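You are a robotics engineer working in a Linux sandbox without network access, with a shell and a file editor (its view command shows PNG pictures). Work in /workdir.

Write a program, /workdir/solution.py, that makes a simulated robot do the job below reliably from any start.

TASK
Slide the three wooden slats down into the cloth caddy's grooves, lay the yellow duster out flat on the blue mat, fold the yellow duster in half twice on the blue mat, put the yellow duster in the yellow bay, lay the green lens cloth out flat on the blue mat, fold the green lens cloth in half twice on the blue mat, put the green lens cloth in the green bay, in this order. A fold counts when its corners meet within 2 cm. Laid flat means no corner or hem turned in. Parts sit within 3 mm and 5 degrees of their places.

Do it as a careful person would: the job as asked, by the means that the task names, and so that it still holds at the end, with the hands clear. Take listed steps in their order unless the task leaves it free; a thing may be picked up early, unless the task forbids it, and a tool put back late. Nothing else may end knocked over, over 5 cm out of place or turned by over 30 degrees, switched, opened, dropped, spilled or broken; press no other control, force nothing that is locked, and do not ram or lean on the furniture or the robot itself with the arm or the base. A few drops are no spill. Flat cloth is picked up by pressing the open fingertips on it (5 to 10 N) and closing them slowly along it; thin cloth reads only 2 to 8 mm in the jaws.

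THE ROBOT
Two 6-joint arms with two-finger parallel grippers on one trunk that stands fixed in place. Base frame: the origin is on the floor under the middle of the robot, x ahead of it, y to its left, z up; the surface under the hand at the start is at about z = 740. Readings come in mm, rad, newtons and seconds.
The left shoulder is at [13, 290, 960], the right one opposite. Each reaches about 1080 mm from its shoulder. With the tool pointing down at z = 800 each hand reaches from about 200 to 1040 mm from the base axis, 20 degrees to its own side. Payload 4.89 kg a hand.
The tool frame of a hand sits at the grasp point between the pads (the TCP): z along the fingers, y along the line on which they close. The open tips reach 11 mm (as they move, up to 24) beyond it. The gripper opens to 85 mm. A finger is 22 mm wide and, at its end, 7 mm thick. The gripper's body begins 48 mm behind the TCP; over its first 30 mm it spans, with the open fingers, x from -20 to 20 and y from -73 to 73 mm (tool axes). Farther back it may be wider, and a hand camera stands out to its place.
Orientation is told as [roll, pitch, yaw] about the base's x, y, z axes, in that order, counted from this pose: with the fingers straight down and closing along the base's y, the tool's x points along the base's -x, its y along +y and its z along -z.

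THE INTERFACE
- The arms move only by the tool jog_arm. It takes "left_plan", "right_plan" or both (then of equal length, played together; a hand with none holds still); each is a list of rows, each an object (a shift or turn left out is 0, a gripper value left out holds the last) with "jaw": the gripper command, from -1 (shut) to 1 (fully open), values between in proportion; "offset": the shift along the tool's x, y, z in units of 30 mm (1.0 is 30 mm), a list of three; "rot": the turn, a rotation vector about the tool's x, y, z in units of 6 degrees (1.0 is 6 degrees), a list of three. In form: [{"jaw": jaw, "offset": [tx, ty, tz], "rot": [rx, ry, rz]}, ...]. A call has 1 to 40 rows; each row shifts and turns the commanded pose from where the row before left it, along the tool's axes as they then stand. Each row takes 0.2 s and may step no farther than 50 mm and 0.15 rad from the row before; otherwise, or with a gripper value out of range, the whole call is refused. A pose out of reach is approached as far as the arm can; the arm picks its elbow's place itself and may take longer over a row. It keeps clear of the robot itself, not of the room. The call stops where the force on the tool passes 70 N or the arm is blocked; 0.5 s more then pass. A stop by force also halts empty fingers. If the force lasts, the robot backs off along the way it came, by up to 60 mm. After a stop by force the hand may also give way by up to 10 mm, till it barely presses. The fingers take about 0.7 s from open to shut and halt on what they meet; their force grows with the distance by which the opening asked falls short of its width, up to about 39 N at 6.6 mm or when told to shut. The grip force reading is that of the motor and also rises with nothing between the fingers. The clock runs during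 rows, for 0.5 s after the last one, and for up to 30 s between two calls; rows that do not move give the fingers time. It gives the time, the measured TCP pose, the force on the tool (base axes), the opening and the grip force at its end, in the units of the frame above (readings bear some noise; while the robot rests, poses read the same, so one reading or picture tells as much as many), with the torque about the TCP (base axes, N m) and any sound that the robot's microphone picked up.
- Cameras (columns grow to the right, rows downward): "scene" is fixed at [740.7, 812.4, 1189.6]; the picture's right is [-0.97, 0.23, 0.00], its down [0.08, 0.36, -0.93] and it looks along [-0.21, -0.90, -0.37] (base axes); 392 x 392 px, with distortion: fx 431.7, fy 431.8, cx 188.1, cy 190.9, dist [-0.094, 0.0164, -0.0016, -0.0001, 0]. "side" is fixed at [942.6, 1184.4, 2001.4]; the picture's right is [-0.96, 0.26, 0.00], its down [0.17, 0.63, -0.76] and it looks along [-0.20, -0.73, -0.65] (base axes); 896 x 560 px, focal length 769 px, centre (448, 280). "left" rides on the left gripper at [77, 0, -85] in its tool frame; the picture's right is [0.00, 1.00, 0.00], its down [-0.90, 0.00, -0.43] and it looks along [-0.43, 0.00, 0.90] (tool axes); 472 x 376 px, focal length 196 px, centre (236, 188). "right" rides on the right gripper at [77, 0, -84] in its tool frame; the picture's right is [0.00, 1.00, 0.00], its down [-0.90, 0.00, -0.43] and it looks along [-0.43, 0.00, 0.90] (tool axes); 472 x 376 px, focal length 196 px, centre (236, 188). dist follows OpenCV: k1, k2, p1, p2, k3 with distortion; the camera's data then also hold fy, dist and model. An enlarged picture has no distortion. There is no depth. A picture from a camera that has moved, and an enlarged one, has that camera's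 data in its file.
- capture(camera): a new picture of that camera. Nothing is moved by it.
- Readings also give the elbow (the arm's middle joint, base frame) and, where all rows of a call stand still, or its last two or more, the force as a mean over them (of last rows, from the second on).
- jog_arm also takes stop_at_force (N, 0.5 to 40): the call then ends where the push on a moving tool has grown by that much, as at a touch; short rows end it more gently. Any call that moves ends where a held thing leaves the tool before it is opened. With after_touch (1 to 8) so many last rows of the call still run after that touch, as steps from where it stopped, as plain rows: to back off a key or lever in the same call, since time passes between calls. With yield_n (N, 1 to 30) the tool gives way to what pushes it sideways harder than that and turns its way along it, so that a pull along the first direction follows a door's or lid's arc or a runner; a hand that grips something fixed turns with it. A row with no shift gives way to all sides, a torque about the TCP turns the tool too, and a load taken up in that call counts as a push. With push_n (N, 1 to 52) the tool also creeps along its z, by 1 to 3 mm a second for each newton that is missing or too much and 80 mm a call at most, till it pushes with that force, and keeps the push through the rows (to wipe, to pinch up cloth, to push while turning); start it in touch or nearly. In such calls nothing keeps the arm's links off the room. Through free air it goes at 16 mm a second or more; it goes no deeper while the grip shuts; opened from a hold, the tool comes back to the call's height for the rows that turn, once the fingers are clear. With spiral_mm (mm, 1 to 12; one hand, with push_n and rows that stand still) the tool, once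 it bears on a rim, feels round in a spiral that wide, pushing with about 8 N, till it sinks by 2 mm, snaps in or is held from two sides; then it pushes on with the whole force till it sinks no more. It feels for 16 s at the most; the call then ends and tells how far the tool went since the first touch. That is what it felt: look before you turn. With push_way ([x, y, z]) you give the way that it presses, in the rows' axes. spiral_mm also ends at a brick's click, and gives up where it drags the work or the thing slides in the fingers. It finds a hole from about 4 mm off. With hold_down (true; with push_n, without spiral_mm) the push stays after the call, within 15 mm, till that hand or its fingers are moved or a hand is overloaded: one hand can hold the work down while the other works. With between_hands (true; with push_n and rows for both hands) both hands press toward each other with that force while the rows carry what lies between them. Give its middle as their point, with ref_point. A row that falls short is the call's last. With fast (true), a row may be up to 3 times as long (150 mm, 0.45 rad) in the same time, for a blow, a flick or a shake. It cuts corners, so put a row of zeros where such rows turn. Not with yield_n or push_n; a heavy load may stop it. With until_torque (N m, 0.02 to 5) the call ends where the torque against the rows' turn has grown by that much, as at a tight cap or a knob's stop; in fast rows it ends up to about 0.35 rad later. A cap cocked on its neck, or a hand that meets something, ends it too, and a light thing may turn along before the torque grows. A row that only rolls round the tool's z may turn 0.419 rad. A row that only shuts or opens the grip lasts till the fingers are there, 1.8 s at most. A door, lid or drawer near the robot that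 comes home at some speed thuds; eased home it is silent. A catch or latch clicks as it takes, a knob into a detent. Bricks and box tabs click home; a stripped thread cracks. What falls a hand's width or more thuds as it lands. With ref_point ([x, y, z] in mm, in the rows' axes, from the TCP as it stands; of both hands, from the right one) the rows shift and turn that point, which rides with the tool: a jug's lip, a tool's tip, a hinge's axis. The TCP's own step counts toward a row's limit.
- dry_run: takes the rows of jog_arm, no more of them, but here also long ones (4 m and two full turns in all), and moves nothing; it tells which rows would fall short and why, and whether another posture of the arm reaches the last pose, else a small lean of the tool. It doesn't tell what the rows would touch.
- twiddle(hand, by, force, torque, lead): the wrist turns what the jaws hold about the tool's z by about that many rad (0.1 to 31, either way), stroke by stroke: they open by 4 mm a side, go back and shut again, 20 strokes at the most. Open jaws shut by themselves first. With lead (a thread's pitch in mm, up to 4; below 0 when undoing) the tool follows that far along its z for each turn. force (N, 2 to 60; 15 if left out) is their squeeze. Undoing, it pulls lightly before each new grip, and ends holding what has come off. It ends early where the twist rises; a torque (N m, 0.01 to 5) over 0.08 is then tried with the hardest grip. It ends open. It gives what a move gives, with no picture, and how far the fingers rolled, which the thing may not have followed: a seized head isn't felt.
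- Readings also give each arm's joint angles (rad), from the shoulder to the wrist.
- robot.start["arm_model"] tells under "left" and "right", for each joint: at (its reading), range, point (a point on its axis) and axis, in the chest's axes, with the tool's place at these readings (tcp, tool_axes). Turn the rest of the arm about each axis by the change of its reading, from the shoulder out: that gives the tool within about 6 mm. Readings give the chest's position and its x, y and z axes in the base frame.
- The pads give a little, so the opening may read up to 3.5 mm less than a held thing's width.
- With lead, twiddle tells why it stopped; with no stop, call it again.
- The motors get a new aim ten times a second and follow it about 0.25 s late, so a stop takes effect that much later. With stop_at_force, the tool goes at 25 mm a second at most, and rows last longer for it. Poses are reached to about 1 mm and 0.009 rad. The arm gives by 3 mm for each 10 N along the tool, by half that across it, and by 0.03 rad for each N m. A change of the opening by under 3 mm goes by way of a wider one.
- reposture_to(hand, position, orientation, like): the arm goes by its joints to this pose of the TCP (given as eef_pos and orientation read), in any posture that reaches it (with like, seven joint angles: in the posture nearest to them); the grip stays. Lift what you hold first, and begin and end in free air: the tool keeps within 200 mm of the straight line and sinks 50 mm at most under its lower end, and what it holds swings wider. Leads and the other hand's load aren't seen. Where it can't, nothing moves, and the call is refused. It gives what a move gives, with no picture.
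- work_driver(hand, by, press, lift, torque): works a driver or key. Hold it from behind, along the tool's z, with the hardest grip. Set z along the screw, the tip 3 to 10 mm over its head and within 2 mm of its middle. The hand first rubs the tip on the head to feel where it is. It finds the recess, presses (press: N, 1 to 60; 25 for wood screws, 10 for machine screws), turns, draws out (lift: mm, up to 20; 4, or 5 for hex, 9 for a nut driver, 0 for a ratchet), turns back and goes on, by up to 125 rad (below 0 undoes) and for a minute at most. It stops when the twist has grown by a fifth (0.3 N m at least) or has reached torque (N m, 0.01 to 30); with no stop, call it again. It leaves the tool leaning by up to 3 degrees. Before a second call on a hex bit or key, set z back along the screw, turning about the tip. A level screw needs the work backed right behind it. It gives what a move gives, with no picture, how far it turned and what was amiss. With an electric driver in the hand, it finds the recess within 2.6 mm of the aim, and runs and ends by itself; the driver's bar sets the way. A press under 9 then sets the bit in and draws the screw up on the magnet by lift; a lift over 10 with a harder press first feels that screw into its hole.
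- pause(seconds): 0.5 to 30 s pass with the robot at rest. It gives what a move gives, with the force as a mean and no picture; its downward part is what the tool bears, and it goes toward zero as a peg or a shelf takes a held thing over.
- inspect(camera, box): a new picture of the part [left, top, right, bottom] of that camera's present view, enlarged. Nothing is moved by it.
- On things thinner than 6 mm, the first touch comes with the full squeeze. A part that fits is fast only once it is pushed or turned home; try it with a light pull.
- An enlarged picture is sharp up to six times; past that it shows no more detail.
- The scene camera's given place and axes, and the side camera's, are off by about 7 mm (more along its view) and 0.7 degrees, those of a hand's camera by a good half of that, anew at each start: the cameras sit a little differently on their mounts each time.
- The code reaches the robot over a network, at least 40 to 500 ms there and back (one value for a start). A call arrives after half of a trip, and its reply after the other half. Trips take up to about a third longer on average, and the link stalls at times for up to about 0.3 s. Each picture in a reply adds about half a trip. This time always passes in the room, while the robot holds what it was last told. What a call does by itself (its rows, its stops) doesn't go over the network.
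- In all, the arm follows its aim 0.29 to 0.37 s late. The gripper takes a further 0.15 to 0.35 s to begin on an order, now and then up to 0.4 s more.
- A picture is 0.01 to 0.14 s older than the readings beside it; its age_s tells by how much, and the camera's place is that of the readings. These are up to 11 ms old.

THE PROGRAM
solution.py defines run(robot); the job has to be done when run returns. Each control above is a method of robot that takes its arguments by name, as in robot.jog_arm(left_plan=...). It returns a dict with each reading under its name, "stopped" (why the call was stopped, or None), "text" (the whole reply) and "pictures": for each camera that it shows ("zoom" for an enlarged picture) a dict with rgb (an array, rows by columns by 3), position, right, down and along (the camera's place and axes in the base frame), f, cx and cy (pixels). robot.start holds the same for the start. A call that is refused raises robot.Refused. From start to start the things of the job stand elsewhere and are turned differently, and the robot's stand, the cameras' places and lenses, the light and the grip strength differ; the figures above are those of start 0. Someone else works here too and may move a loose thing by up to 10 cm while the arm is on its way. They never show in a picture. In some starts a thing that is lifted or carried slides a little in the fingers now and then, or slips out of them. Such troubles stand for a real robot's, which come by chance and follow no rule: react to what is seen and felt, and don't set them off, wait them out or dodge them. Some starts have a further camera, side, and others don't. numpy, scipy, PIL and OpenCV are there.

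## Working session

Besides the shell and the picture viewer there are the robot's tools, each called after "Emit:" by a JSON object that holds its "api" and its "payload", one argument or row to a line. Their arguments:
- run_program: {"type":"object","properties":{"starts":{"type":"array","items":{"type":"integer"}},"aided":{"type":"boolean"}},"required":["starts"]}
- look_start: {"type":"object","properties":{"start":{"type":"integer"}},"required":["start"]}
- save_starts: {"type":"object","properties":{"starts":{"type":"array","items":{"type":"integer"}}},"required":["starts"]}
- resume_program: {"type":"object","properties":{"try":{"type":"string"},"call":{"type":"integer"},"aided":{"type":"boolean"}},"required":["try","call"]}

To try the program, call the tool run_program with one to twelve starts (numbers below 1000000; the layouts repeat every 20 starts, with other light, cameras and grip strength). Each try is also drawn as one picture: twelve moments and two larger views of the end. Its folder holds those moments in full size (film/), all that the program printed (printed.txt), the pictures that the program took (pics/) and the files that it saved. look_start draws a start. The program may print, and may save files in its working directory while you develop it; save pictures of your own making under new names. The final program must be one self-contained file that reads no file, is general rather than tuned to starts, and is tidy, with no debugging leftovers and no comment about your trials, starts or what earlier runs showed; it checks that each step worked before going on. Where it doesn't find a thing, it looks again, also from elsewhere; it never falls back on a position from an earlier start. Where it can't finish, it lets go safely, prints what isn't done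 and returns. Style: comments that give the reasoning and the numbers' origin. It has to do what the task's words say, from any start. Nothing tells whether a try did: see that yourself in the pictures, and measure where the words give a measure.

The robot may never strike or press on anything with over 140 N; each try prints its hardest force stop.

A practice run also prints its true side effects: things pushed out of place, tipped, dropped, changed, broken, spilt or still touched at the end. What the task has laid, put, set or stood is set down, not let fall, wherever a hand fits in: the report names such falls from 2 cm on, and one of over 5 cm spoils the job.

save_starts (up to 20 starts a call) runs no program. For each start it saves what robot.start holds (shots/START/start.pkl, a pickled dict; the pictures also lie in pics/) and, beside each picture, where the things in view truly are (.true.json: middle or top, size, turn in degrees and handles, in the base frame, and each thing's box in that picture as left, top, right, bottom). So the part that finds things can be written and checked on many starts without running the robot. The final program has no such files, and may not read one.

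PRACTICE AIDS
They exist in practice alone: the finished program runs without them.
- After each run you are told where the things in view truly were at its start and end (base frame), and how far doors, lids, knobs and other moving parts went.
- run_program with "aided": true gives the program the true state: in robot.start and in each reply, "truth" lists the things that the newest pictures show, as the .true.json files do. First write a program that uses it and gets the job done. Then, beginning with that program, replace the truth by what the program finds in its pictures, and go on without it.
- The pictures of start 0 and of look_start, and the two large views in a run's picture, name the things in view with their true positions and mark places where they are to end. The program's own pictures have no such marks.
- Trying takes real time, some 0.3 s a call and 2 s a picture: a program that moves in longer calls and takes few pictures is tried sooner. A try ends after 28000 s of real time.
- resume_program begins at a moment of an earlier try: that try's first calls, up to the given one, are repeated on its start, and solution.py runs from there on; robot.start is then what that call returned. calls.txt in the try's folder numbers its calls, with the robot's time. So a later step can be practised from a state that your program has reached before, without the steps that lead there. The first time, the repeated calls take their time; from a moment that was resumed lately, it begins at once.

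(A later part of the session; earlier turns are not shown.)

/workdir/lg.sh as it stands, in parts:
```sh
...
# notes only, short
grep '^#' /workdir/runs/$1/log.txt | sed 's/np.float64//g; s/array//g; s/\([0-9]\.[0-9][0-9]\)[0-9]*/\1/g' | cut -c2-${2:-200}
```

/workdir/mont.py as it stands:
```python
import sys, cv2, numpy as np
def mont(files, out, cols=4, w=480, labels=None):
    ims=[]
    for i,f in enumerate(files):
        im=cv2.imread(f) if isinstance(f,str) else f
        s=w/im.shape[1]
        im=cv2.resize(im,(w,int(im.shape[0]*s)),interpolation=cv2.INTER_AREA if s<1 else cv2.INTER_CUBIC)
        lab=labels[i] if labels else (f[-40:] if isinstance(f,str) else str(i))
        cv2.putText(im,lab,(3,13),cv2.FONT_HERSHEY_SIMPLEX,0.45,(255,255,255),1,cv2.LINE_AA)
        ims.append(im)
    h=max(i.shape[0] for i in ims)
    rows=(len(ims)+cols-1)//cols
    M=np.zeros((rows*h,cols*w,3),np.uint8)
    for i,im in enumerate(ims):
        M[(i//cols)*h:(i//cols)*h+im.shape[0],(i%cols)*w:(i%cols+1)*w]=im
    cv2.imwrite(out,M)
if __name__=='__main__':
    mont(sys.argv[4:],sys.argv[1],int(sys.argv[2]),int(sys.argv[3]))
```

```bash
cd /workdir; python3 - <<'EOF'
import glob,re,collections
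T=collections.defaultdict(list)
for d in sorted(glob.glob('runs/024_*')):
    L=open(d+'/log.txt').read()
    n=d.split('start')[1]
    print(n, [ (m[0],m[2],m[3]) for m in re.findall(r'TRIAL (\d) (\S+) \S+ (\S+) (\S+)',L)], re.findall(r'before (\S+)',L)[:1])
    for m in re.findall(r'TRIAL (\d) (\S+) \S+ (\S+) (\S+)',L): T[m[0]].append((float(m[2]),float(m[3])))
for k in sorted(T): print(k, sorted(T[k]))
EOF
python3 mont.py v/m.png 9 215 $(for n in 0 1 3 5 7 11 13 15 16; do ls runs/024_start$n/o*_v.png; done)
```

```text
0 [('0', '0.98', '2.5'), ('8', '0.56', '2.1'), ('7', '0.09', '3.2'), ('6', '0.13', '2.5'), ('5', '0.13', '2.5'), ('4', '0.02', '1.9'), ('3', '0.02', '3.6'), ('2', '0.02', '2.6'), ('1', '0.44', '2.2')] ['0.455']
1 [('1', '0.0', '13.9'), ('2', '0.17', '3.9'), ('3', '0.0', '2.4'), ('4', '0.7', '1.6'), ('5', '0.0', '2.4'), ('6', '0.26', '0.2'), ('7', '0.28', '4.1'), ('8', '0.0', '0.0'), ('0', '0.24', '2.5')] ['0.291']
11 [('2', '1.0', '6.8'), ('3', '0.15', '2.4'), ('4', '0.96', '2.1'), ('5', '0.26', '3.1'), ('6', '0.0', '2.9'), ('7', '1.0', '2.1'), ('8', '0.31', '4.7'), ('0', '0.91', '4.7'), ('1', '0.57', '2.7')] ['0.46']
13 [('4', '0.19', '2.9'), ('5', '0.5', '2.4'), ('6', '0.96', '8.9'), ('7', '0.11', '10.6'), ('8', '0.76', '2.6'), ('0', '0.96', '2.8'), ('1', '0.0', '11.1'), ('2', '0.0', '11.4'), ('3', '1.0', '6.4')] ['0.518']
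15 [('6', '0.65', '4.4'), ('7', '0.22', '3.1'), ('8', '1.0', '1.7'), ('0', '1.0', '9.5'), ('1', '0.11', '8.0'), ('2', '0.04', '3.4'), ('3', '0.22', '5.7'), ('4', '1.0', '2.0'), ('5', '0.0', '2.4')] ['0.47']
16 [('7', '0.85', '2.3'), ('6', '1.0', '2.4'), ('5', '0.0', '1.6'), ('4', '1.0', '8.4'), ('3', '1.0', '3.7'), ('2', '1.0', '4.4'), ('1', '1.0', '4.2'), ('0', '0.07', '2.2'), ('8', '0.43', '1.9')] ['0.457']
17 [('8', '0.93', '4.9'), ('0', '1.0', '3.7'), ('1', '0.26', '2.4'), ('2', '1.0', '6.0'), ('3', '1.0', '3.6'), ('4', '1.0', '4.1'), ('5', '0.96', '3.0'), ('6', '0.93', '3.8'), ('7', '0.78', '4.1')] ['0.504']
3 [('3', '0.19', '2.6'), ('4', '1.0', '2.4'), ('5', '0.33', '2.8'), ('6', '0.65', '4.2'), ('7', '1.0', '3.6'), ('8', '0.89', '3.5'), ('0', '1.0', '3.2'), ('1', '1.0', '5.9'), ('2', '0.44', '4.3')] ['0.507']
5 [('5', '0.44', '5.8'), ('6', '0.94', '6.7'), ('7', '1.0', '2.8'), ('8', '1.0', '2.4'), ('0', '1.0', '2.3'), ('1', '0.65', '2.4'), ('2', '1.0', '5.7'), ('3', '1.0', '6.4'), ('4', '0.35', '3.1')] ['0.434']
6 [('6', '0.17', '2.3')] ['0.581']
7 [('7', '0.0', '4.3'), ('8', '0.0', '5.0'), ('0', '0.09', '2.4'), ('1', '0.02', '2.6'), ('2', '0.02', '4.6'), ('3', '0.0', '3.7'), ('4', '0.19', '2.3'), ('5', '0.0', '2.7'), ('6', '0.0', '3.4')] ['0.444']
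9 [('0', '1.0', '2.5'), ('1', '1.0', '2.3'), ('2', '0.7', '4.8'), ('3', '0.91', '1.9'), ('4', '0.17', '2.7'), ('5', '1.0', '0.0'), ('6', '0.72', '2.5'), ('7', '0.41', '13.9'), ('8', '0.0', '2.2')] ['0.436']
0 [(0.07, 2.2), (0.09, 2.4), (0.24, 2.5), (0.91, 4.7), (0.96, 2.8), (0.98, 2.5), (1.0, 2.3), (1.0, 2.5), (1.0, 3.2), (1.0, 3.7), (1.0, 9.5)]
1 [(0.0, 11.1), (0.0, 13.9), (0.02, 2.6), (0.11, 8.0), (0.26, 2.4), (0.44, 2.2), (0.57, 2.7), (0.65, 2.4), (1.0, 2.3), (1.0, 4.2), (1.0, 5.9)]
2 [(0.0, 11.4), (0.02, 2.6), (0.02, 4.6), (0.04, 3.4), (0.17, 3.9), (0.44, 4.3), (0.7, 4.8), (1.0, 4.4), (1.0, 5.7), (1.0, 6.0), (1.0, 6.8)]
3 [(0.0, 2.4), (0.0, 3.7), (0.02, 3.6), (0.15, 2.4), (0.19, 2.6), (0.22, 5.7), (0.91, 1.9), (1.0, 3.6), (1.0, 3.7), (1.0, 6.4), (1.0, 6.4)]
4 [(0.02, 1.9), (0.17, 2.7), (0.19, 2.3), (0.19, 2.9), (0.35, 3.1), (0.7, 1.6), (0.96, 2.1), (1.0, 2.0), (1.0, 2.4), (1.0, 4.1), (1.0, 8.4)]
5 [(0.0, 1.6), (0.0, 2.4), (0.0, 2.4), (0.0, 2.7), (0.13, 2.5), (0.26, 3.1), (0.33, 2.8), (0.44, 5.8), (0.5, 2.4), (0.96, 3.0), (1.0, 0.0)]
6 [(0.0, 2.9), (0.0, 3.4), (0.13, 2.5), (0.17, 2.3), (0.26, 0.2), (0.65, 4.2), (0.65, 4.4), (0.72, 2.5), (0.93, 3.8), (0.94, 6.7), (0.96, 8.9), (1.0, 2.4)]
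7 [(0.0, 4.3), (0.09, 3.2), (0.11, 10.6), (0.22, 3.1), (0.28, 4.1), (0.41, 13.9), (0.78, 4.1), (0.85, 2.3), (1.0, 2.1), (1.0, 2.8), (1.0, 3.6)]
8 [(0.0, 0.0), (0.0, 2.2), (0.0, 5.0), (0.31, 4.7), (0.43, 1.9), (0.56, 2.1), (0.76, 2.6), (0.89, 3.5), (0.93, 4.9), (1.0, 1.7), (1.0, 2.4)]
```

View /workdir/v/m.png

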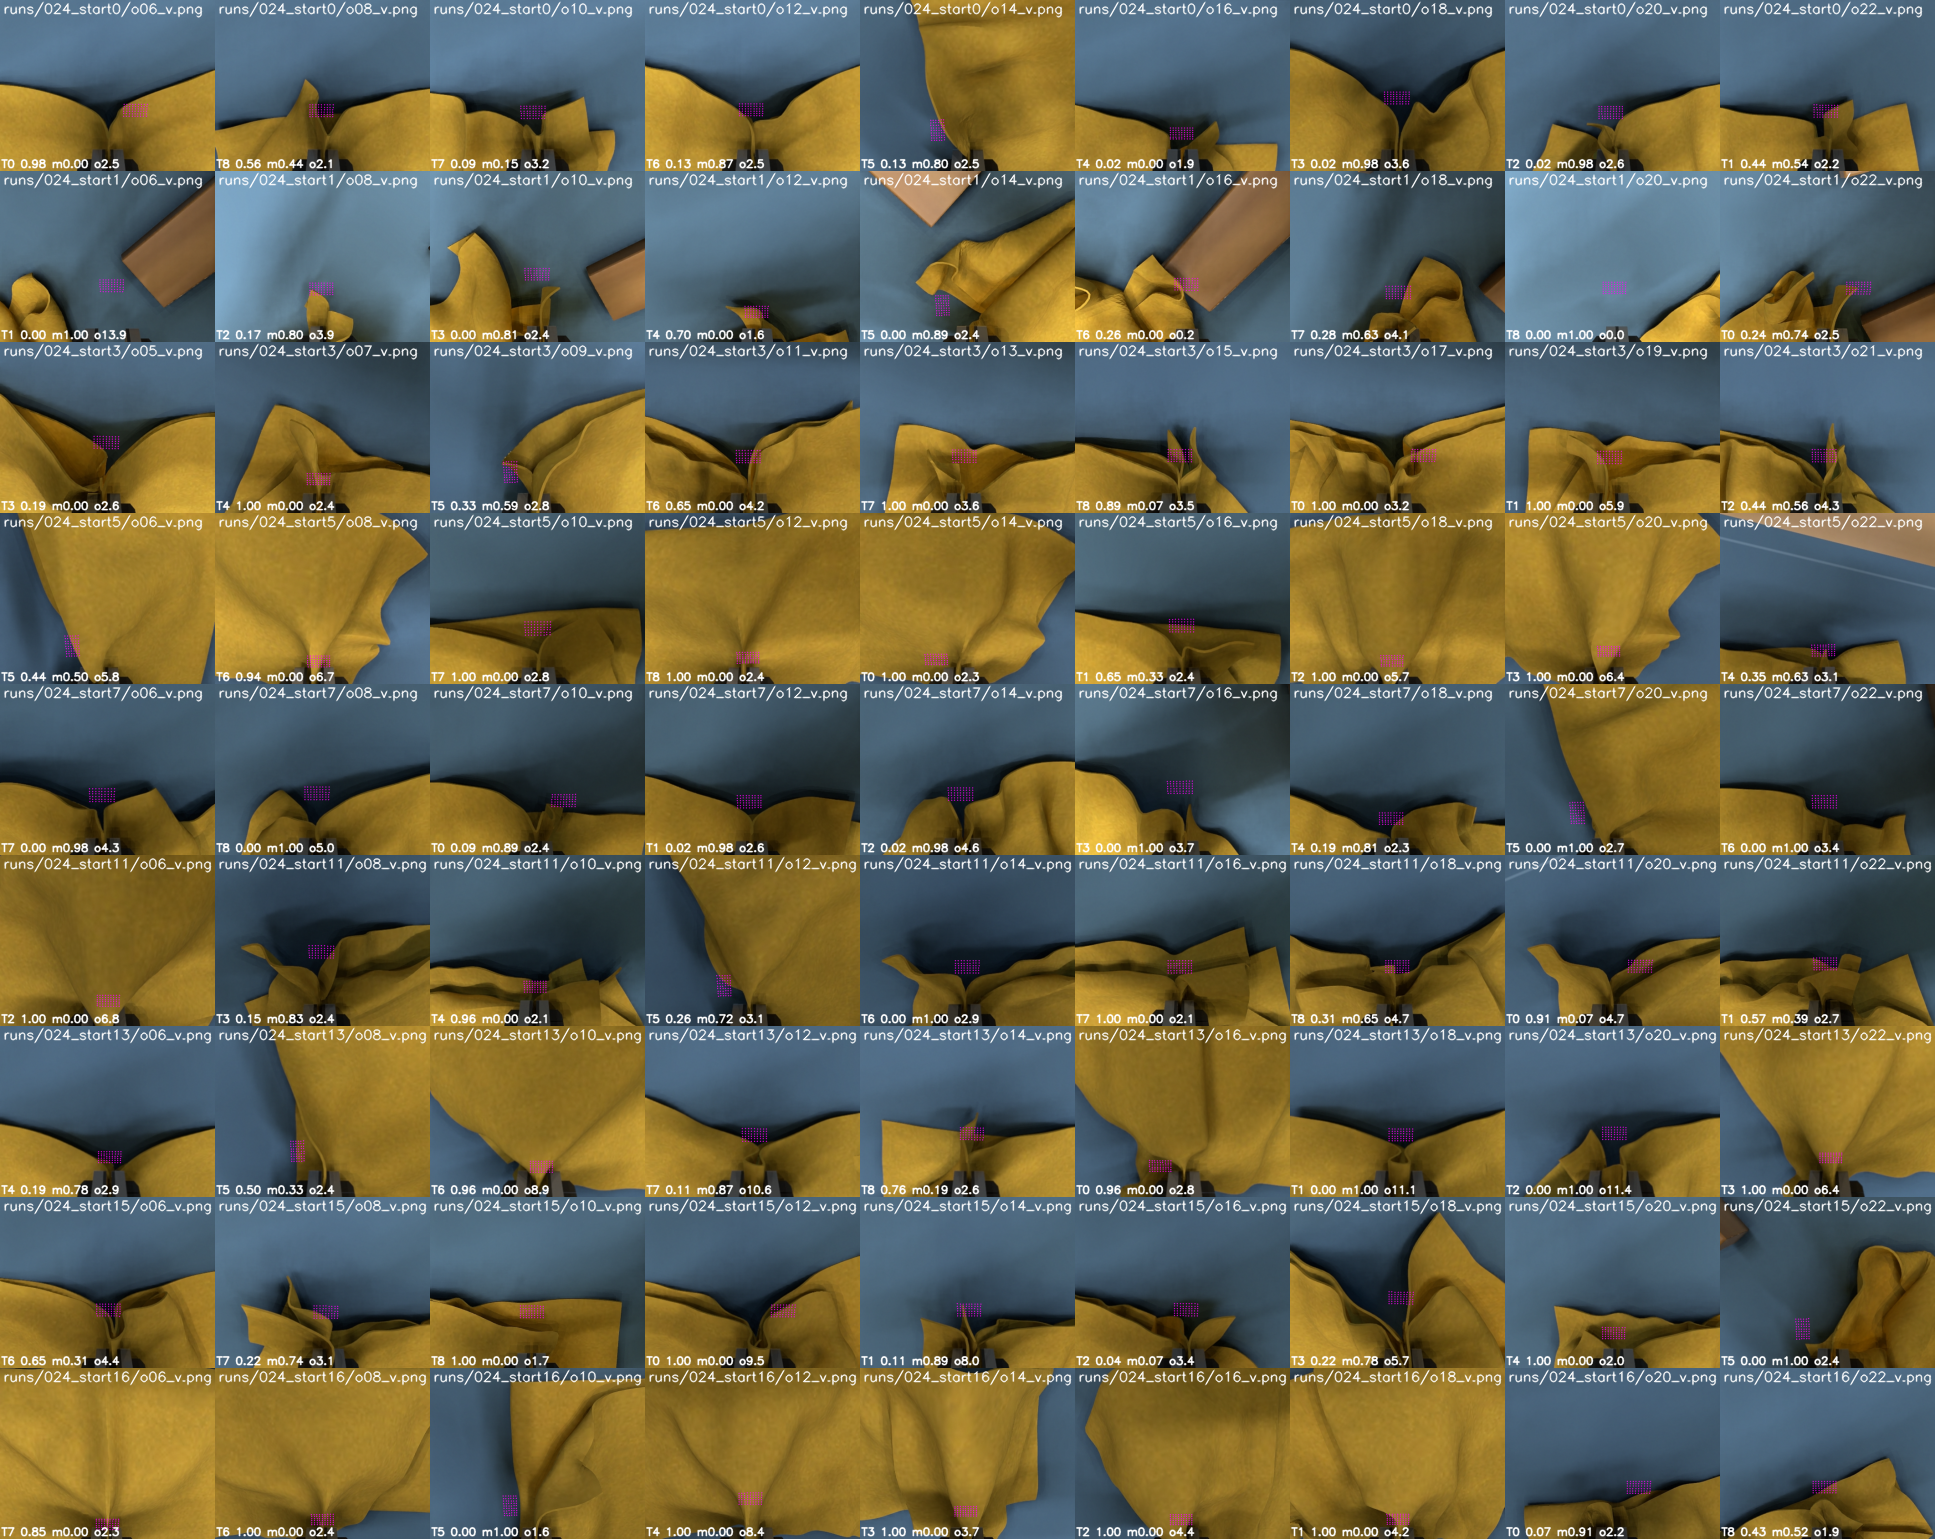

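```bash
cd /workdir; python3 mont.py v/m.png 6 325 $(for n in 3 13 15 17; do ls runs/024_start$n/o*_v.png; done)
```

```text
(no output)
```

View /workdir/v/m.png

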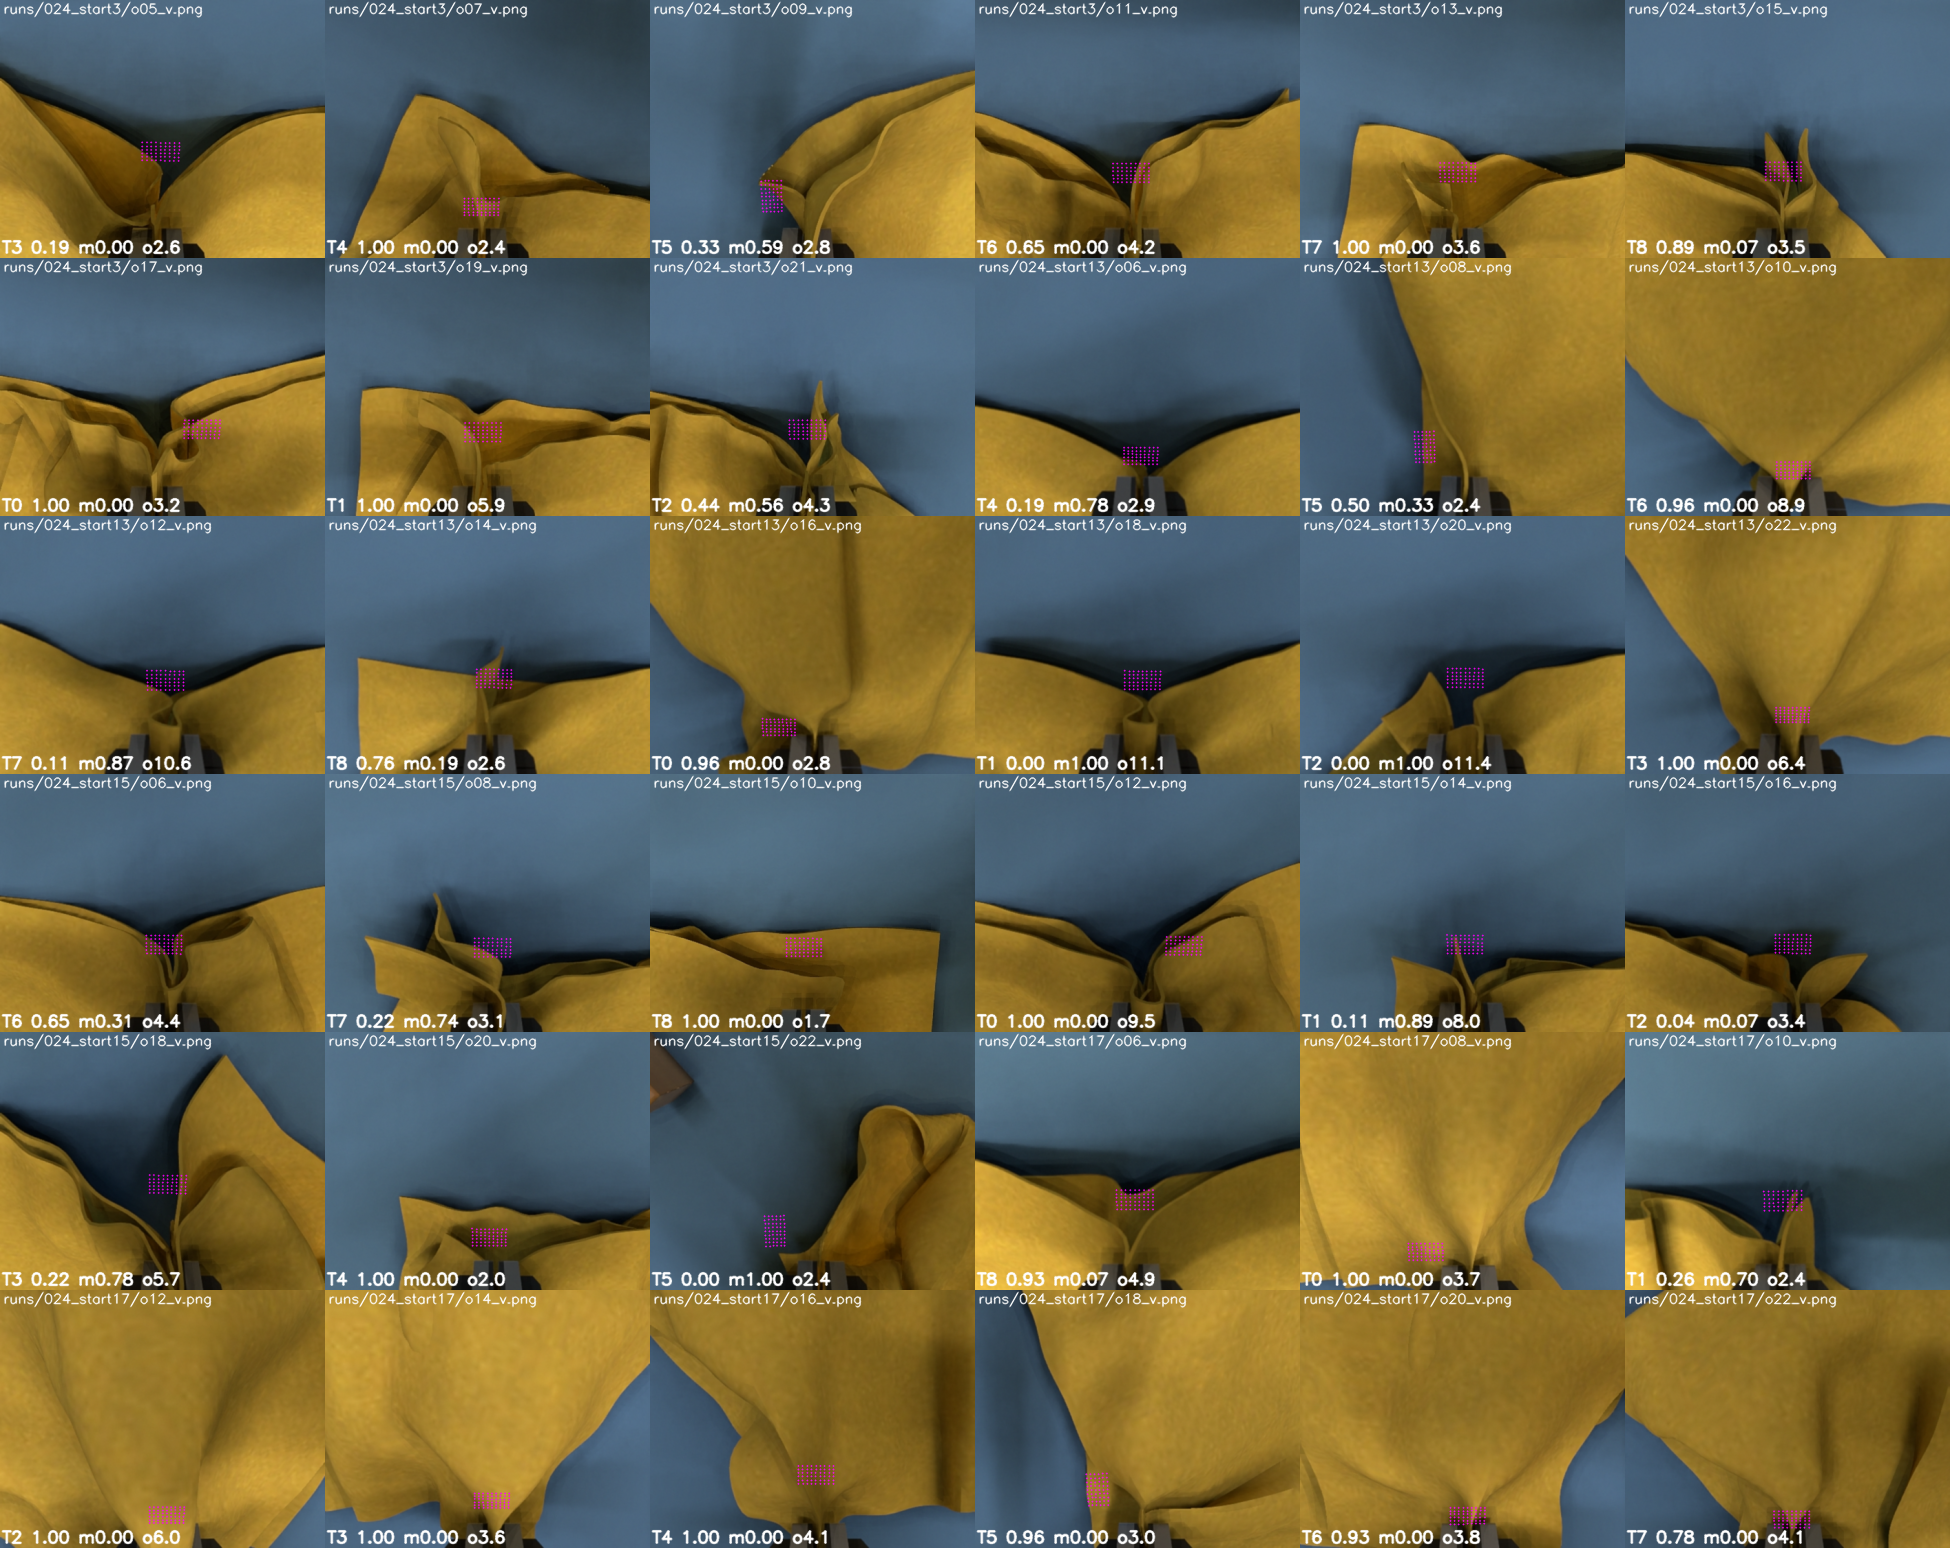

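```bash
cd /workdir; awk '/#t=231 outline/{p=1} /#t=277 outline/{p=0} p' runs/023_start3/log.txt | sed -E 's/ p\[[^]]*\] e\[[^]]*\] F\[[^]]*\]//g' | cut -c1-150; grep -E "^#.*(SLATS DONE|calibrated left)" runs/023_start{3,5,17}/log.txt | cut -c1-60; tail -2 runs/024_start0/log.txt | cut -c1-30
```

```text
#t=231 outline face up 0.853 [273.3 202.7 269.  272.2] [12.5  3.6  1.1  1.1] [6.  3.2 2.1 1.7] 7 15
#t=231 scores [303, 282, 277]
#t=231 lay False 1.3295110321947412 {'right': 0.07667063424642295, 'left': -1.5071375473860626} {'right': 0.0, 'left': 0.0} 0.35 -0.0
   t=239.2 w=592 l n24 o32.4 | r n24 o31.6 |   
#t=239 bare 0
   t=242.3 w=600 l n3 o32.4 | r n3 o31.6 |   
   t=244.1 w=606 l n3 o32.9 | r n3 o31.6 |  {'push_n': 7.0} 
   t=247.8 w=622 l n13 o2.5 | r n13 o2.7 |  {'push_n': 7.0} 
   t=249.6 w=630 l n3 o2.5 | r n3 o2.7 |   
#t=250 pinched [2.7, 2.5] [2.7, 2.5]
   t=254.0 w=652 l n16 o2.5 | r n16 o2.7 |   
   t=255.9 w=659 l n18 o2.5 | r n18 o2.7 |  {'stop_at_force': 3} stopped in row 5 (left hand): the force on the tool changed by as much as was asked; 
#t=256 stretched 225 2.0 True
   t=257.2 w=664 l n1 o2.5 | r n1 o2.7 |   
   t=261.9 w=687 l n18 o2.5 | r n18 o2.7 |   
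   t=263.6 w=696 l n3 o2.5 | r n3 o2.7 |  {'push_n': 4.0} 
   t=266.8 w=710 l n10 o33.6 | r n10 o34.3 |  {'push_n': 4.0} 
   t=268.5 w=717 l n3 o34.2 | r n3 o34.3 |  {'push_n': 4.0} 
   t=270.7 w=722 l n5 o33.6 | r n5 o34.3 |   
   t=276.7 w=730 l n24 o33.6 | r n24 o34.3 |   
#t=277 pic 3 TRUE d[270 275 276 276 386 390] z[1 1 1 1] top 6.0
runs/023_start3/log.txt:#t=41 calibrated left [ 459.5 -222.9
runs/023_start3/log.txt:#t=168 SLATS DONE ['Y'] {'stow': 'Y'
runs/023_start5/log.txt:#t=32 calibrated left [ 420.7 -183.6
runs/023_start5/log.txt:#t=121 SLATS DONE ['Y'] {'stow': 'X'
runs/023_start17/log.txt:#t=35 calibrated left [ 452.2 -162.
runs/023_start17/log.txt:#t=140 SLATS DONE ['Y'] {'stow': 'X
   t=489.1 w=2043 l n10 p[628.
   t=491.0 w=2048 l n5 p[628.4
```

```bash
cd /workdir; cat > solution.py <<'EOF'
import time
def run(robot):
    t = time.time()
    for _ in range(6):
        robot.capture(camera="left")
    print(time.strftime("%H:%M:%S", time.gmtime(t)), time.strftime("%H:%M:%S", time.gmtime()))
EOF
```

```text
(no output)
```

Emit:
{"api": "run_program", "payload": {
  "starts": [0],
  "aided": true
}}

```text
start 0: the program ran to its end; ended at 2 s after 6 calls; force stops 0; side effects: none; picture: runs/025_start0/film.png
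truly, at the start (base frame, mm): cloth caddy middle [635.0, -200.0, 760.0], turned -90.0 degrees; caddy slat middle [497.0, 8.0, 763.0], turned -134.0 degrees; caddy slat middle [701.0, 105.0, 763.0], turned 88.0 degrees; caddy slat middle [633.0, 29.0, 763.0], turned 88.0 degrees; yellow duster middle [554.0, 263.0, 754.0]; blue mat top [670.0, 100.0, 740.0], turned 90.0 degrees; yellow bay top [541.0, -200.0, 744.0], turned 0.0 degrees; green lens cloth middle [592.0, -436.0, 756.0]; green bay top [729.0, -200.0, 744.0], turned 0.0 degrees
truly, at the end (base frame, mm): cloth caddy middle [635.0, -200.0, 760.0], turned -90.0 degrees; caddy slat middle [497.0, 8.0, 763.0], turned -134.0 degrees; caddy slat middle [701.0, 105.0, 763.0], turned 88.0 degrees; caddy slat middle [633.0, 29.0, 763.0], turned 88.0 degrees; yellow duster middle [554.0, 263.0, 754.0]; blue mat top [670.0, 100.0, 740.0], turned 90.0 degrees; yellow bay top [541.0, -200.0, 744.0], turned 0.0 degrees; green lens cloth middle [592.0, -436.0, 756.0]; green bay top [729.0, -200.0, 744.0], turned 0.0 degrees
00:15:53 00:16:02
```

Emit:
{"api": "run_program", "payload": {
  "starts": [1],
  "aided": true
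}}

```text
start 1: the program ran to its end; ended at 2 s after 6 calls; force stops 0; side effects: none; picture: runs/026_start1/film.png
truly, at the start (base frame, mm): cloth caddy middle [675.0, -200.0, 760.0], turned -91.0 degrees; caddy slat middle [531.0, 82.0, 763.0], turned -120.0 degrees; caddy slat middle [659.0, 37.0, 763.0], turned -116.0 degrees; caddy slat middle [820.0, 39.0, 763.0], turned -131.0 degrees; yellow duster middle [605.0, 215.0, 756.0]; blue mat top [720.0, 50.0, 740.0], turned 90.0 degrees; yellow bay top [581.0, -199.0, 744.0], turned -1.0 degrees; green lens cloth middle [642.0, -486.0, 756.0]; green bay top [769.0, -201.0, 744.0], turned -1.0 degrees
truly, at the end (base frame, mm): cloth caddy middle [675.0, -200.0, 760.0], turned -91.0 degrees; caddy slat middle [531.0, 82.0, 763.0], turned -120.0 degrees; caddy slat middle [659.0, 37.0, 763.0], turned -116.0 degrees; caddy slat middle [820.0, 39.0, 763.0], turned -131.0 degrees; yellow duster middle [605.0, 215.0, 756.0]; blue mat top [720.0, 50.0, 740.0], turned 90.0 degrees; yellow bay top [581.0, -199.0, 744.0], turned -1.0 degrees; green lens cloth middle [642.0, -486.0, 756.0]; green bay top [769.0, -201.0, 744.0], turned -1.0 degrees
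00:17:02 00:17:11
```

```bash
cd /workdir; grep -l "left the tool" runs/*/log.txt | tr '\n' ' '; echo; for f in $(grep -l "left the tool" runs/*/log.txt); do echo "== $f"; grep -B2 "left the tool" $f | sed -E 's/ e\[[^]]*\] F\[[^]]*\]//g; s/w=[0-9]+ //; s/  +/ /g' | cut -c1-170 | tail -7; done
```

```text
runs/010_start14/log.txt runs/010_start16/log.txt runs/011_start16/log.txt runs/013_start0/log.txt runs/013_start13/log.txt runs/013_start3/log.txt runs/013_start6/log.txt runs/013_start8/log.txt runs/019_start16/log.txt runs/023_start0/log.txt runs/023_start1/log.txt runs/023_start12/log.txt runs/023_start19/log.txt runs/023_start2/log.txt runs/023_start4/log.txt runs/024_start1/log.txt runs/024_start11/log.txt runs/024_start17/log.txt runs/024_start7/log.txt 
== runs/010_start14/log.txt
#t=288 pinched [1.9, 2.0]
 t=293.6 l n20 p[ 421.8 229. 1031.4] o1.9 | r n20 p[ 421.8 17.8 1031.2] o0.5 | 
 t=299.3 l n17 p[685.7 230. 771. ] o1.9 | r n17 p[685.1 17.1 768. ] o0.3 | stopped in row 17 (right hand): the held thing left the tool; the commanded pose is now the mea
== runs/010_start16/log.txt
 t=485.1 l n15 p[535.6 228.9 765.6] o1.4 | r n15 p[519.9 8.3 765.6] o3.5 | {'push_n': 7.0} 
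#t=485 pinched [1.4, 3.5]
 t=486.3 l n11 p[532.6 228.1 816.3] o1.4 | r n11 p[518. 9.1 817.2] o0.0 | stopped in row 4 (right hand): the held thing left the tool; the commanded pose is now the measu
== runs/011_start16/log.txt
 t=320.1 l n4 p[680.2 90.6 764.7] o30.4 | 
 t=321.2 l n2 p[680.7 91. 763.2] o30.9 | {'push_n': 10} 
 t=326.9 l n22 p[680.3 90.5 764.2] o2.4 | {'push_n': 10} stopped in row 15 (left hand): the held thing left the tool; the commanded pose is now the measured one
== runs/013_start0/log.txt
#t=276 hung [1.1, 1.7]
 t=280.4 l n18 p[467.4 219.4 772.1] o1.7 | r n18 p[464.6 43. 772.5] o1.1 | 
 t=282.2 l n3 p[467.9 219.3 769.3] o1.7 | r n3 p[464.9 43.2 768.9] o0.0 | {'push_n': 4} stopped in row 3 (right hand): the held thing left the tool; the commanded pose is
--
 t=505.5 l n7 p[520.6 198.7 765.5] o31.7 | r n7 p[543.7 41. 765.4] o32.3 | 
 t=507.0 l n3 p[520.5 198.6 765.5] o31.7 | r n3 p[543.8 40.9 765.1] o32.3 | {'push_n': 7.0} 
 t=509.5 l n13 p[531.6 199. 766.7] o3.9 | r n13 p[553.9 40.1 766.5] o3.6 | {'push_n': 7.0} stopped in row 9 (right hand): the held thing left the tool; the commanded pose
== runs/013_start13/log.txt
 t=274.6 l n28 p[ 751.1 233.7 1052. ] o2.4 | r n28 p[ 755.7 21.7 1050.5] o2.5 | {'stop_at_force': 3} stopped in row 7 (left hand): the force on the tool changed by as muc
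#t=275 stretched 211 2.0 True
 t=276.0 l n1 p[ 750.5 231.1 1055.1] o2.4 | r n1 p[ 754.7 24.3 1054.4] o0.4 | stopped in row 1 (right hand): the held thing left the tool; the commanded pose is now the m
== runs/013_start3/log.txt
 t=99.4 r n1 p[342. 32.8 782.2] o12.1 | 
#t=99 bias [ 0.9 -0.1 3.1]
 t=102.6 r n5 p[343. 32.8 851.9] o0.0 | stopped in row 5 (right hand): the held thing left the tool; the commanded pose is now the measured one
== runs/013_start6/log.txt
 t=294.9 l n13 p[675.7 227.3 765.7] o1.9 | r n13 p[685.8 30.6 766.1] o0.1 | {'push_n': 7.0} 
#t=295 pinched [0.1, 1.9]
 t=296.4 l n5 p[675.7 226.1 788.5] o1.9 | r n5 p[684.3 31.7 786. ] o0.1 | stopped in row 4 (right hand): the held thing left the tool; the commanded pose is now the measu
== runs/013_start8/log.txt
#t=75 bias [0.8 1.1 2.8]
 t=77.5 r n5 p[580.6 75.3 852.2] o0.2 | 
 t=78.4 r n14 p[580.7 75.2 851.9] o0.2 | stopped in row 1 (right hand): the held thing left the tool; the commanded pose is now the measured one
--
 File "solution.py", line 590, in travel
 raise Trouble("a free move was stopped: " + stopped)
<run_path>.Trouble: a free move was stopped: stopped in row 1 (right hand): the held thing left the tool; the commanded pose is now the measured one
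== runs/019_start16/log.txt
 t=214.8 l n11 p[578.1 283.6 765.6] o0.3 | r n11 p[586.1 36.9 765.6] o2.8 | {'push_n': 7.0} 
#t=215 pinched [2.8, 0.3]
 t=218.2 l n20 p[654.2 220.2 905.1] o0.1 | r n20 p[578.5 -9.4 903.9] o2.8 | stopped in row 14 (left hand): the held thing left the tool; the commanded pose is now the mea
== runs/023_start0/log.txt
 t=198.4 l n3 p[485.7 222.2 785.1] o2.0 | r n3 p[723.5 188.5 785.4] o1.2 | 
#t=198 pinched [1.7, 2.0] [1.2, 2.0]
 t=202.8 l n19 p[ 397.2 251.4 1037.5] o2.0 | r n19 p[ 425.2 19.9 1039.3] o0.0 | stopped in row 19 (right hand): the held thing left the tool; the commanded pose is now th
--
 t=967.9 l n3 p[506.4 268.9 766.5] o32.1 | r n3 p[493.7 23. 765. ] o32.5 | 
 t=969.4 l n3 p[506.6 268.7 764.6] o32.8 | r n3 p[493.7 23. 764.8] o32.5 | {'push_n': 7.0} 
 t=971.9 l n13 p[518.4 267.7 765.8] o2.7 | r n13 p[504.9 22.9 765.9] o3.5 | {'push_n': 7.0} stopped in row 9 (right hand): the held thing left the tool; the commanded pos
== runs/023_start1/log.txt
#t=631 pinched [1.9] [1.9]
 t=635.7 l n17 p[ 831.9 286.1 1141.3] o1.9 | 
 t=641.3 l n23 p[517.3 25.1 766.9] o1.0 | stopped in row 23 (left hand): the held thing left the tool; the commanded pose is now the measured one
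== runs/023_start12/log.txt
#t=809 stretched 255 1.9 True
 t=809.8 l n1 p[ 742. 252.3 1043. ] o2.1 | r n1 p[ 741.2 1.5 1040.7] o1.4 | 
 t=814.4 l n18 p[435.3 254. 768.4] o2.1 | r n18 p[433.8 2. 769.5] o0.0 | stopped in row 18 (right hand): the held thing left the tool; the commanded pose is now the measu
== runs/023_start19/log.txt
#t=497 pinched [1.0, 1.9] [1.1, 1.9]
 t=499.6 l n9 p[ 724.9 180.1 1001.2] o1.9 | r n9 p[ 725. -24.6 1004.1] o1.1 | 
 t=503.8 l n16 p[450.9 181.6 769.5] o1.9 | r n16 p[449.2 -22.4 767.7] o0.0 | stopped in row 16 (right hand): the held thing left the tool; the commanded pose is now the m
== runs/023_start2/log.txt
 t=126.4 r n1 p[480.4 123.4 781.5] o11.8 | 
#t=126 bias [ 0.8 0.3 -0. ]
 t=129.1 r n5 p[482. 122.2 852.2] o0.0 | stopped in row 5 (right hand): the held thing left the tool; the commanded pose is now the measured one
--
 t=383.8 l n1 p[ 372.1 271.8 1041.6] o1.8 | r n1 p[ 371.5 24.2 1041. ] o1.9 | 
 t=388.4 l n18 p[678.1 271.9 770.6] o1.8 | r n18 p[679.8 23.9 771.1] o1.9 | 
 t=390.0 l n3 p[677.8 272.2 768.2] o0.1 | r n3 p[679.6 24. 771. ] o1.9 | {'push_n': 4.0} stopped in row 3 (left hand): the held thing left the tool; the commanded pose is
== runs/023_start4/log.txt
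#t=44 bias [ 0.3 -0.3 0. ]
 t=46.2 r n5 p[612.3 10.8 852.6] o0.2 | stopped in row 5 (right hand): the held thing left the tool; the commanded pose is now the measured one
--
#t=96 bias [ 0.4 -0.5 -0. ]
 t=97.6 r n5 p[531.3 106.5 852.4] o11.9 | 
 t=99.5 r n13 p[482.6 -22.4 855.3] o0.0 | stopped in row 7 (right hand): the held thing left the tool; the commanded pose is now the measured one
#t=100 SLAT TROUBLE a free move was stopped: stopped in row 7 (right hand): the held thing left the tool; the commanded pose is now the measured one
== runs/024_start1/log.txt
 t=226.7 r n3 p[584.9 178.1 766.7] o43.6 | 
 t=228.2 r n3 p[584.9 178.2 763.7] o43.6 | {'push_n': 10} 
 t=233.3 r n14 p[585.1 178.5 764.1] o12.4 | {'push_n': 10} stopped in row 7 (right hand): the held thing left the tool; the commanded pose is now the measured one
--
 t=392.1 r n6 p[588.2 166.8 775.8] o0.2 | {'push_n': 10} 
#t=392 pinched [0.2] [0.2]
 t=393.4 r n4 p[589.6 166.7 787.8] o0.2 | stopped in row 3 (right hand): the held thing left the tool; the commanded pose is now the measured one
== runs/024_start11/log.txt
 t=391.2 l n3 p[667.3 273.6 767.5] o37.8 | 
 t=392.7 l n3 p[667.8 273.7 765.4] o37.8 | {'push_n': 5} 
 t=399.5 l n26 p[668.1 273.5 767.8] o5.8 | {'push_n': 5} stopped in row 20 (left hand): the held thing left the tool; the commanded pose is now the measured one
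== runs/024_start17/log.txt
 t=197.4 r n3 p[599.5 288.5 765.4] o38.6 | 
 t=198.9 r n3 p[599.4 288.6 765.2] o38.6 | {'push_n': 5} 
 t=206.3 r n26 p[598.9 288.4 767.1] o5.3 | {'push_n': 5} stopped in row 20 (right hand): the held thing left the tool; the commanded pose is now the measured one
--
 t=347.5 l n3 p[664.1 275.9 767.5] o37.7 | 
 t=348.9 l n3 p[664.6 276. 764.8] o38.2 | {'push_n': 10} 
 t=353.7 l n14 p[664.9 276.3 767. ] o4.1 | {'push_n': 10} stopped in row 10 (left hand): the held thing left the tool; the commanded pose is now the measured one
== runs/024_start7/log.txt
 t=217.7 l n3 p[662.7 319.1 767.4] o37.9 | 
 t=219.0 l n3 p[663.1 319. 765.5] o37.9 | {'push_n': 5} 
 t=224.1 l n26 p[664. 319.2 771.3] o3.0 | {'push_n': 5} stopped in row 20 (left hand): the held thing left the tool; the commanded pose is now the measured one
```

```bash
cd /workdir; for f in runs/013_*/log.txt runs/023_*/log.txt; do echo "$f $(grep -E '^#.* (held|seat|proud|caddy )' $f | sed 's/np.float64//g; s/array//g' | awk '{ if ($2=="caddy") printf "C(%s,%s) ", $3, $4; else if ($2=="seat") printf "S%s:%s ", $3,$4; else if ($2=="held") {gsub(/[][(),]/," "); printf "h%s ", $3} }')" | cut -c6-330; done
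```

```text
013_start0/log.txt h0.1 C([,634.8) S1:-0.2 h0.8 C([,634.1) S0:-0.2 h0.2 C([,634.4) S-1:-0.3 
013_start13/log.txt h-0.1 C([,634.8) S1:-0.1 h0.8 C([,633.9) S0:4.9 h-0.2 C([,633.5) S-1:-0.4 
013_start15/log.txt h0.1 C([,635.2) S1:17.0 h1.9 C([,635.3) S1:9.4 
013_start16/log.txt h1.3 C([,648.3) S1:-0.2 h1.8 C([,647.7) S0:0.1 h0.9 C([,648.) S-1:-0.1 
013_start2/log.txt h-0.4 C([,539.7) S1:-0.4 h-1.3 C([,539.6) S0:0.2 h-1.3 C([,539.6) S-1:-0.2 
013_start3/log.txt h0.6 C([,459.3) S1:-0.4 h-0.5 C([,458.6) S0:0.1 h1.5 C([,459.) S-1:6.2 
013_start6/log.txt h1.3 C([,435.2) S1:-0.2 h1.2 C([,436.1) S0:-0.1 h-0.3 C([,436.2) S-1:2.7 
013_start7/log.txt h0.4 C([,532.6) S1:0.2 h-0. C([,533.1) S0:-0.1 h-0.1 C([,533.) S-1:-0.1 
013_start8/log.txt h0.7 C([,520.3) S1:-0.1 
013_start9/log.txt h1.2 C([,528.2) S1:0.0 h0.4 C([,531.3) S0:-0.3 h0.7 C([,531.9) S-1:0.2 
023_start0/log.txt h0.1 C([,634.6) S1:0.4 h0.8 C([,632.6) S0:-0.3 h0.5 C([,631.2) S-1:0.1 
023_start1/log.txt h0.9 C([,675.4) S1:5.3 h0.9 C([,675.5) S0:-0.2 h1.5 C([,676.) S-1:0.0 
023_start10/log.txt h0.6 C([,498.5) S1:-0.0 h0.6 C([,500.1) S0:0.1 h0.9 C([,501.2) S-1:-0.3 
023_start11/log.txt h0.5 C([,484.4) S1:0.2 h1.1 C([,484.9) S0:6.1 h0.6 C([,484.8) S-1:5.2 
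023_start12/log.txt h0.9 C([,435.2) S1:4.5 h1.2 C([,435.2) S0:0.1 h1. C([,435.7) S-1:-0.2 
023_start17/log.txt h0.5 C([,452.2) S1:0.0 h-0.2 C([,453.3) S0:0.0 h1.5 C([,453.8) S-1:0.1 
023_start18/log.txt h-0.3 C([,564.2) S1:0.2 h-0.3 C([,563.4) S0:0.2 h-0.2 C([,563.5) S-1:-0.2 
023_start19/log.txt h0.1 C([,434.3) S1:-0.2 h-0.8 C([,433.9) S0:-0.3 h-0.3 C([,433.7) S-1:31.6 h0.3 C([,434.5) S-1:30.2 h-0. C([,434.5) S-1:30.2 h-0.2 C([,435.) S-1:27.7 h0. C([,435.3) S-1:26.2 
023_start2/log.txt h0.1 C([,539.6) S1:-0.0 h-2.2 C([,540.3) S0:5.2 h-2.1 C([,540.3) C([,540.3) h-0.8 C([,540.3) C([,540.6) h-0.9 C([,540.6) C([,540.4) h-1.2 C([,540.4) C([,540.3) hNone C([,540.3) C([,540.4) 
023_start3/log.txt h0.5 C([,459.1) S1:3.1 h1.1 C([,458.2) S0:0.1 hNone C([,457.9) S-1:-0.4 
023_start4/log.txt h-0.9 C([,425.2) S1:-0.2 
023_start5/log.txt h-0.1 C([,420.5) S1:-0.1 h-0.3 C([,420.6) S0:0.3 h1.3 C([,421.3) S-1:-0.1 
```

```bash
cd /workdir; grep -E "^#.* bare" runs/02[34]*/log.txt | awk '$NF>100' | cut -c6-80; for d in runs/023_*; do echo "$d $(grep -c '^#.* bias' $d/log.txt) $(grep 'SLATS DONE' $d/log.txt | cut -c1-8) $(awk '/calibrated left/{p=1} /SLATS DONE/{p=0} p' $d/log.txt | grep -c ' l n')"; done; ls runs/023_start4/pics | head -80 | tr '\n' ' '
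```

```text
023_start1/log.txt:#t=570 bare 108
023_start1/log.txt:#t=658 bare 207
023_start1/log.txt:#t=742 bare 135
024_start1/log.txt:#t=57 bare 144
024_start17/log.txt:#t=54 bare 207
runs/023_start0 3 #t=130 S 0
runs/023_start1 3 #t=150 S 0
runs/023_start10 3 #t=126 S 0
runs/023_start11 3 #t=149 S 0
runs/023_start12 3 #t=143 S 0
runs/023_start17 3 #t=140 S 0
runs/023_start18 3 #t=116 S 0
runs/023_start19 3 #t=170 S 0
runs/023_start2 4 #t=202 S 2
runs/023_start3 3 #t=168 S 0
runs/023_start4 3 #t=102 S 3
runs/023_start5 3 #t=121 S 0
000_left.json 000_left.png 000_right.json 000_right.png 000_scene.json 000_scene.png 000_side.json 000_side.png 002_left.json 002_left.png 003_right.json 003_right.png 006_left.json 006_left.png 007_right.json 007_right.png 009_left.json 009_left.png 012_left.json 012_left.png 014_right.json 014_right.png 017_right.json 017_right.png 019_right.json 019_right.png 022_right.json 022_right.png 024_right.json 024_right.png 027_zoom.json 027_zoom.png 029_zoom.json 029_zoom.png 033_zoom.json 033_zoom.png 038_left.json 038_left.png 039_right.json 039_right.png 042_left.json 042_left.png 043_right.json 043_right.png 045_zoom.json 045_zoom.png 048_zoom.json 048_zoom.png 052_zoom.json 052_zoom.png 056_zoom.json 056_zoom.png 057_right.json 057_right.png 070_zoom.json 070_zoom.png 073_zoom.json 073_zoom.png 077_zoom.json 077_zoom.png 085_left.json 085_left.png 086_right.json 086_right.png 088_left.json 088_left.png 089_right.json 089_right.png 091_zoom.json 091_zoom.png 094_right.json 094_right.png 095_left.json 095_left.png 112_zoom.json 112_zoom.png 115_right.json 115_right.png 116_left.json 116_left.png 
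```

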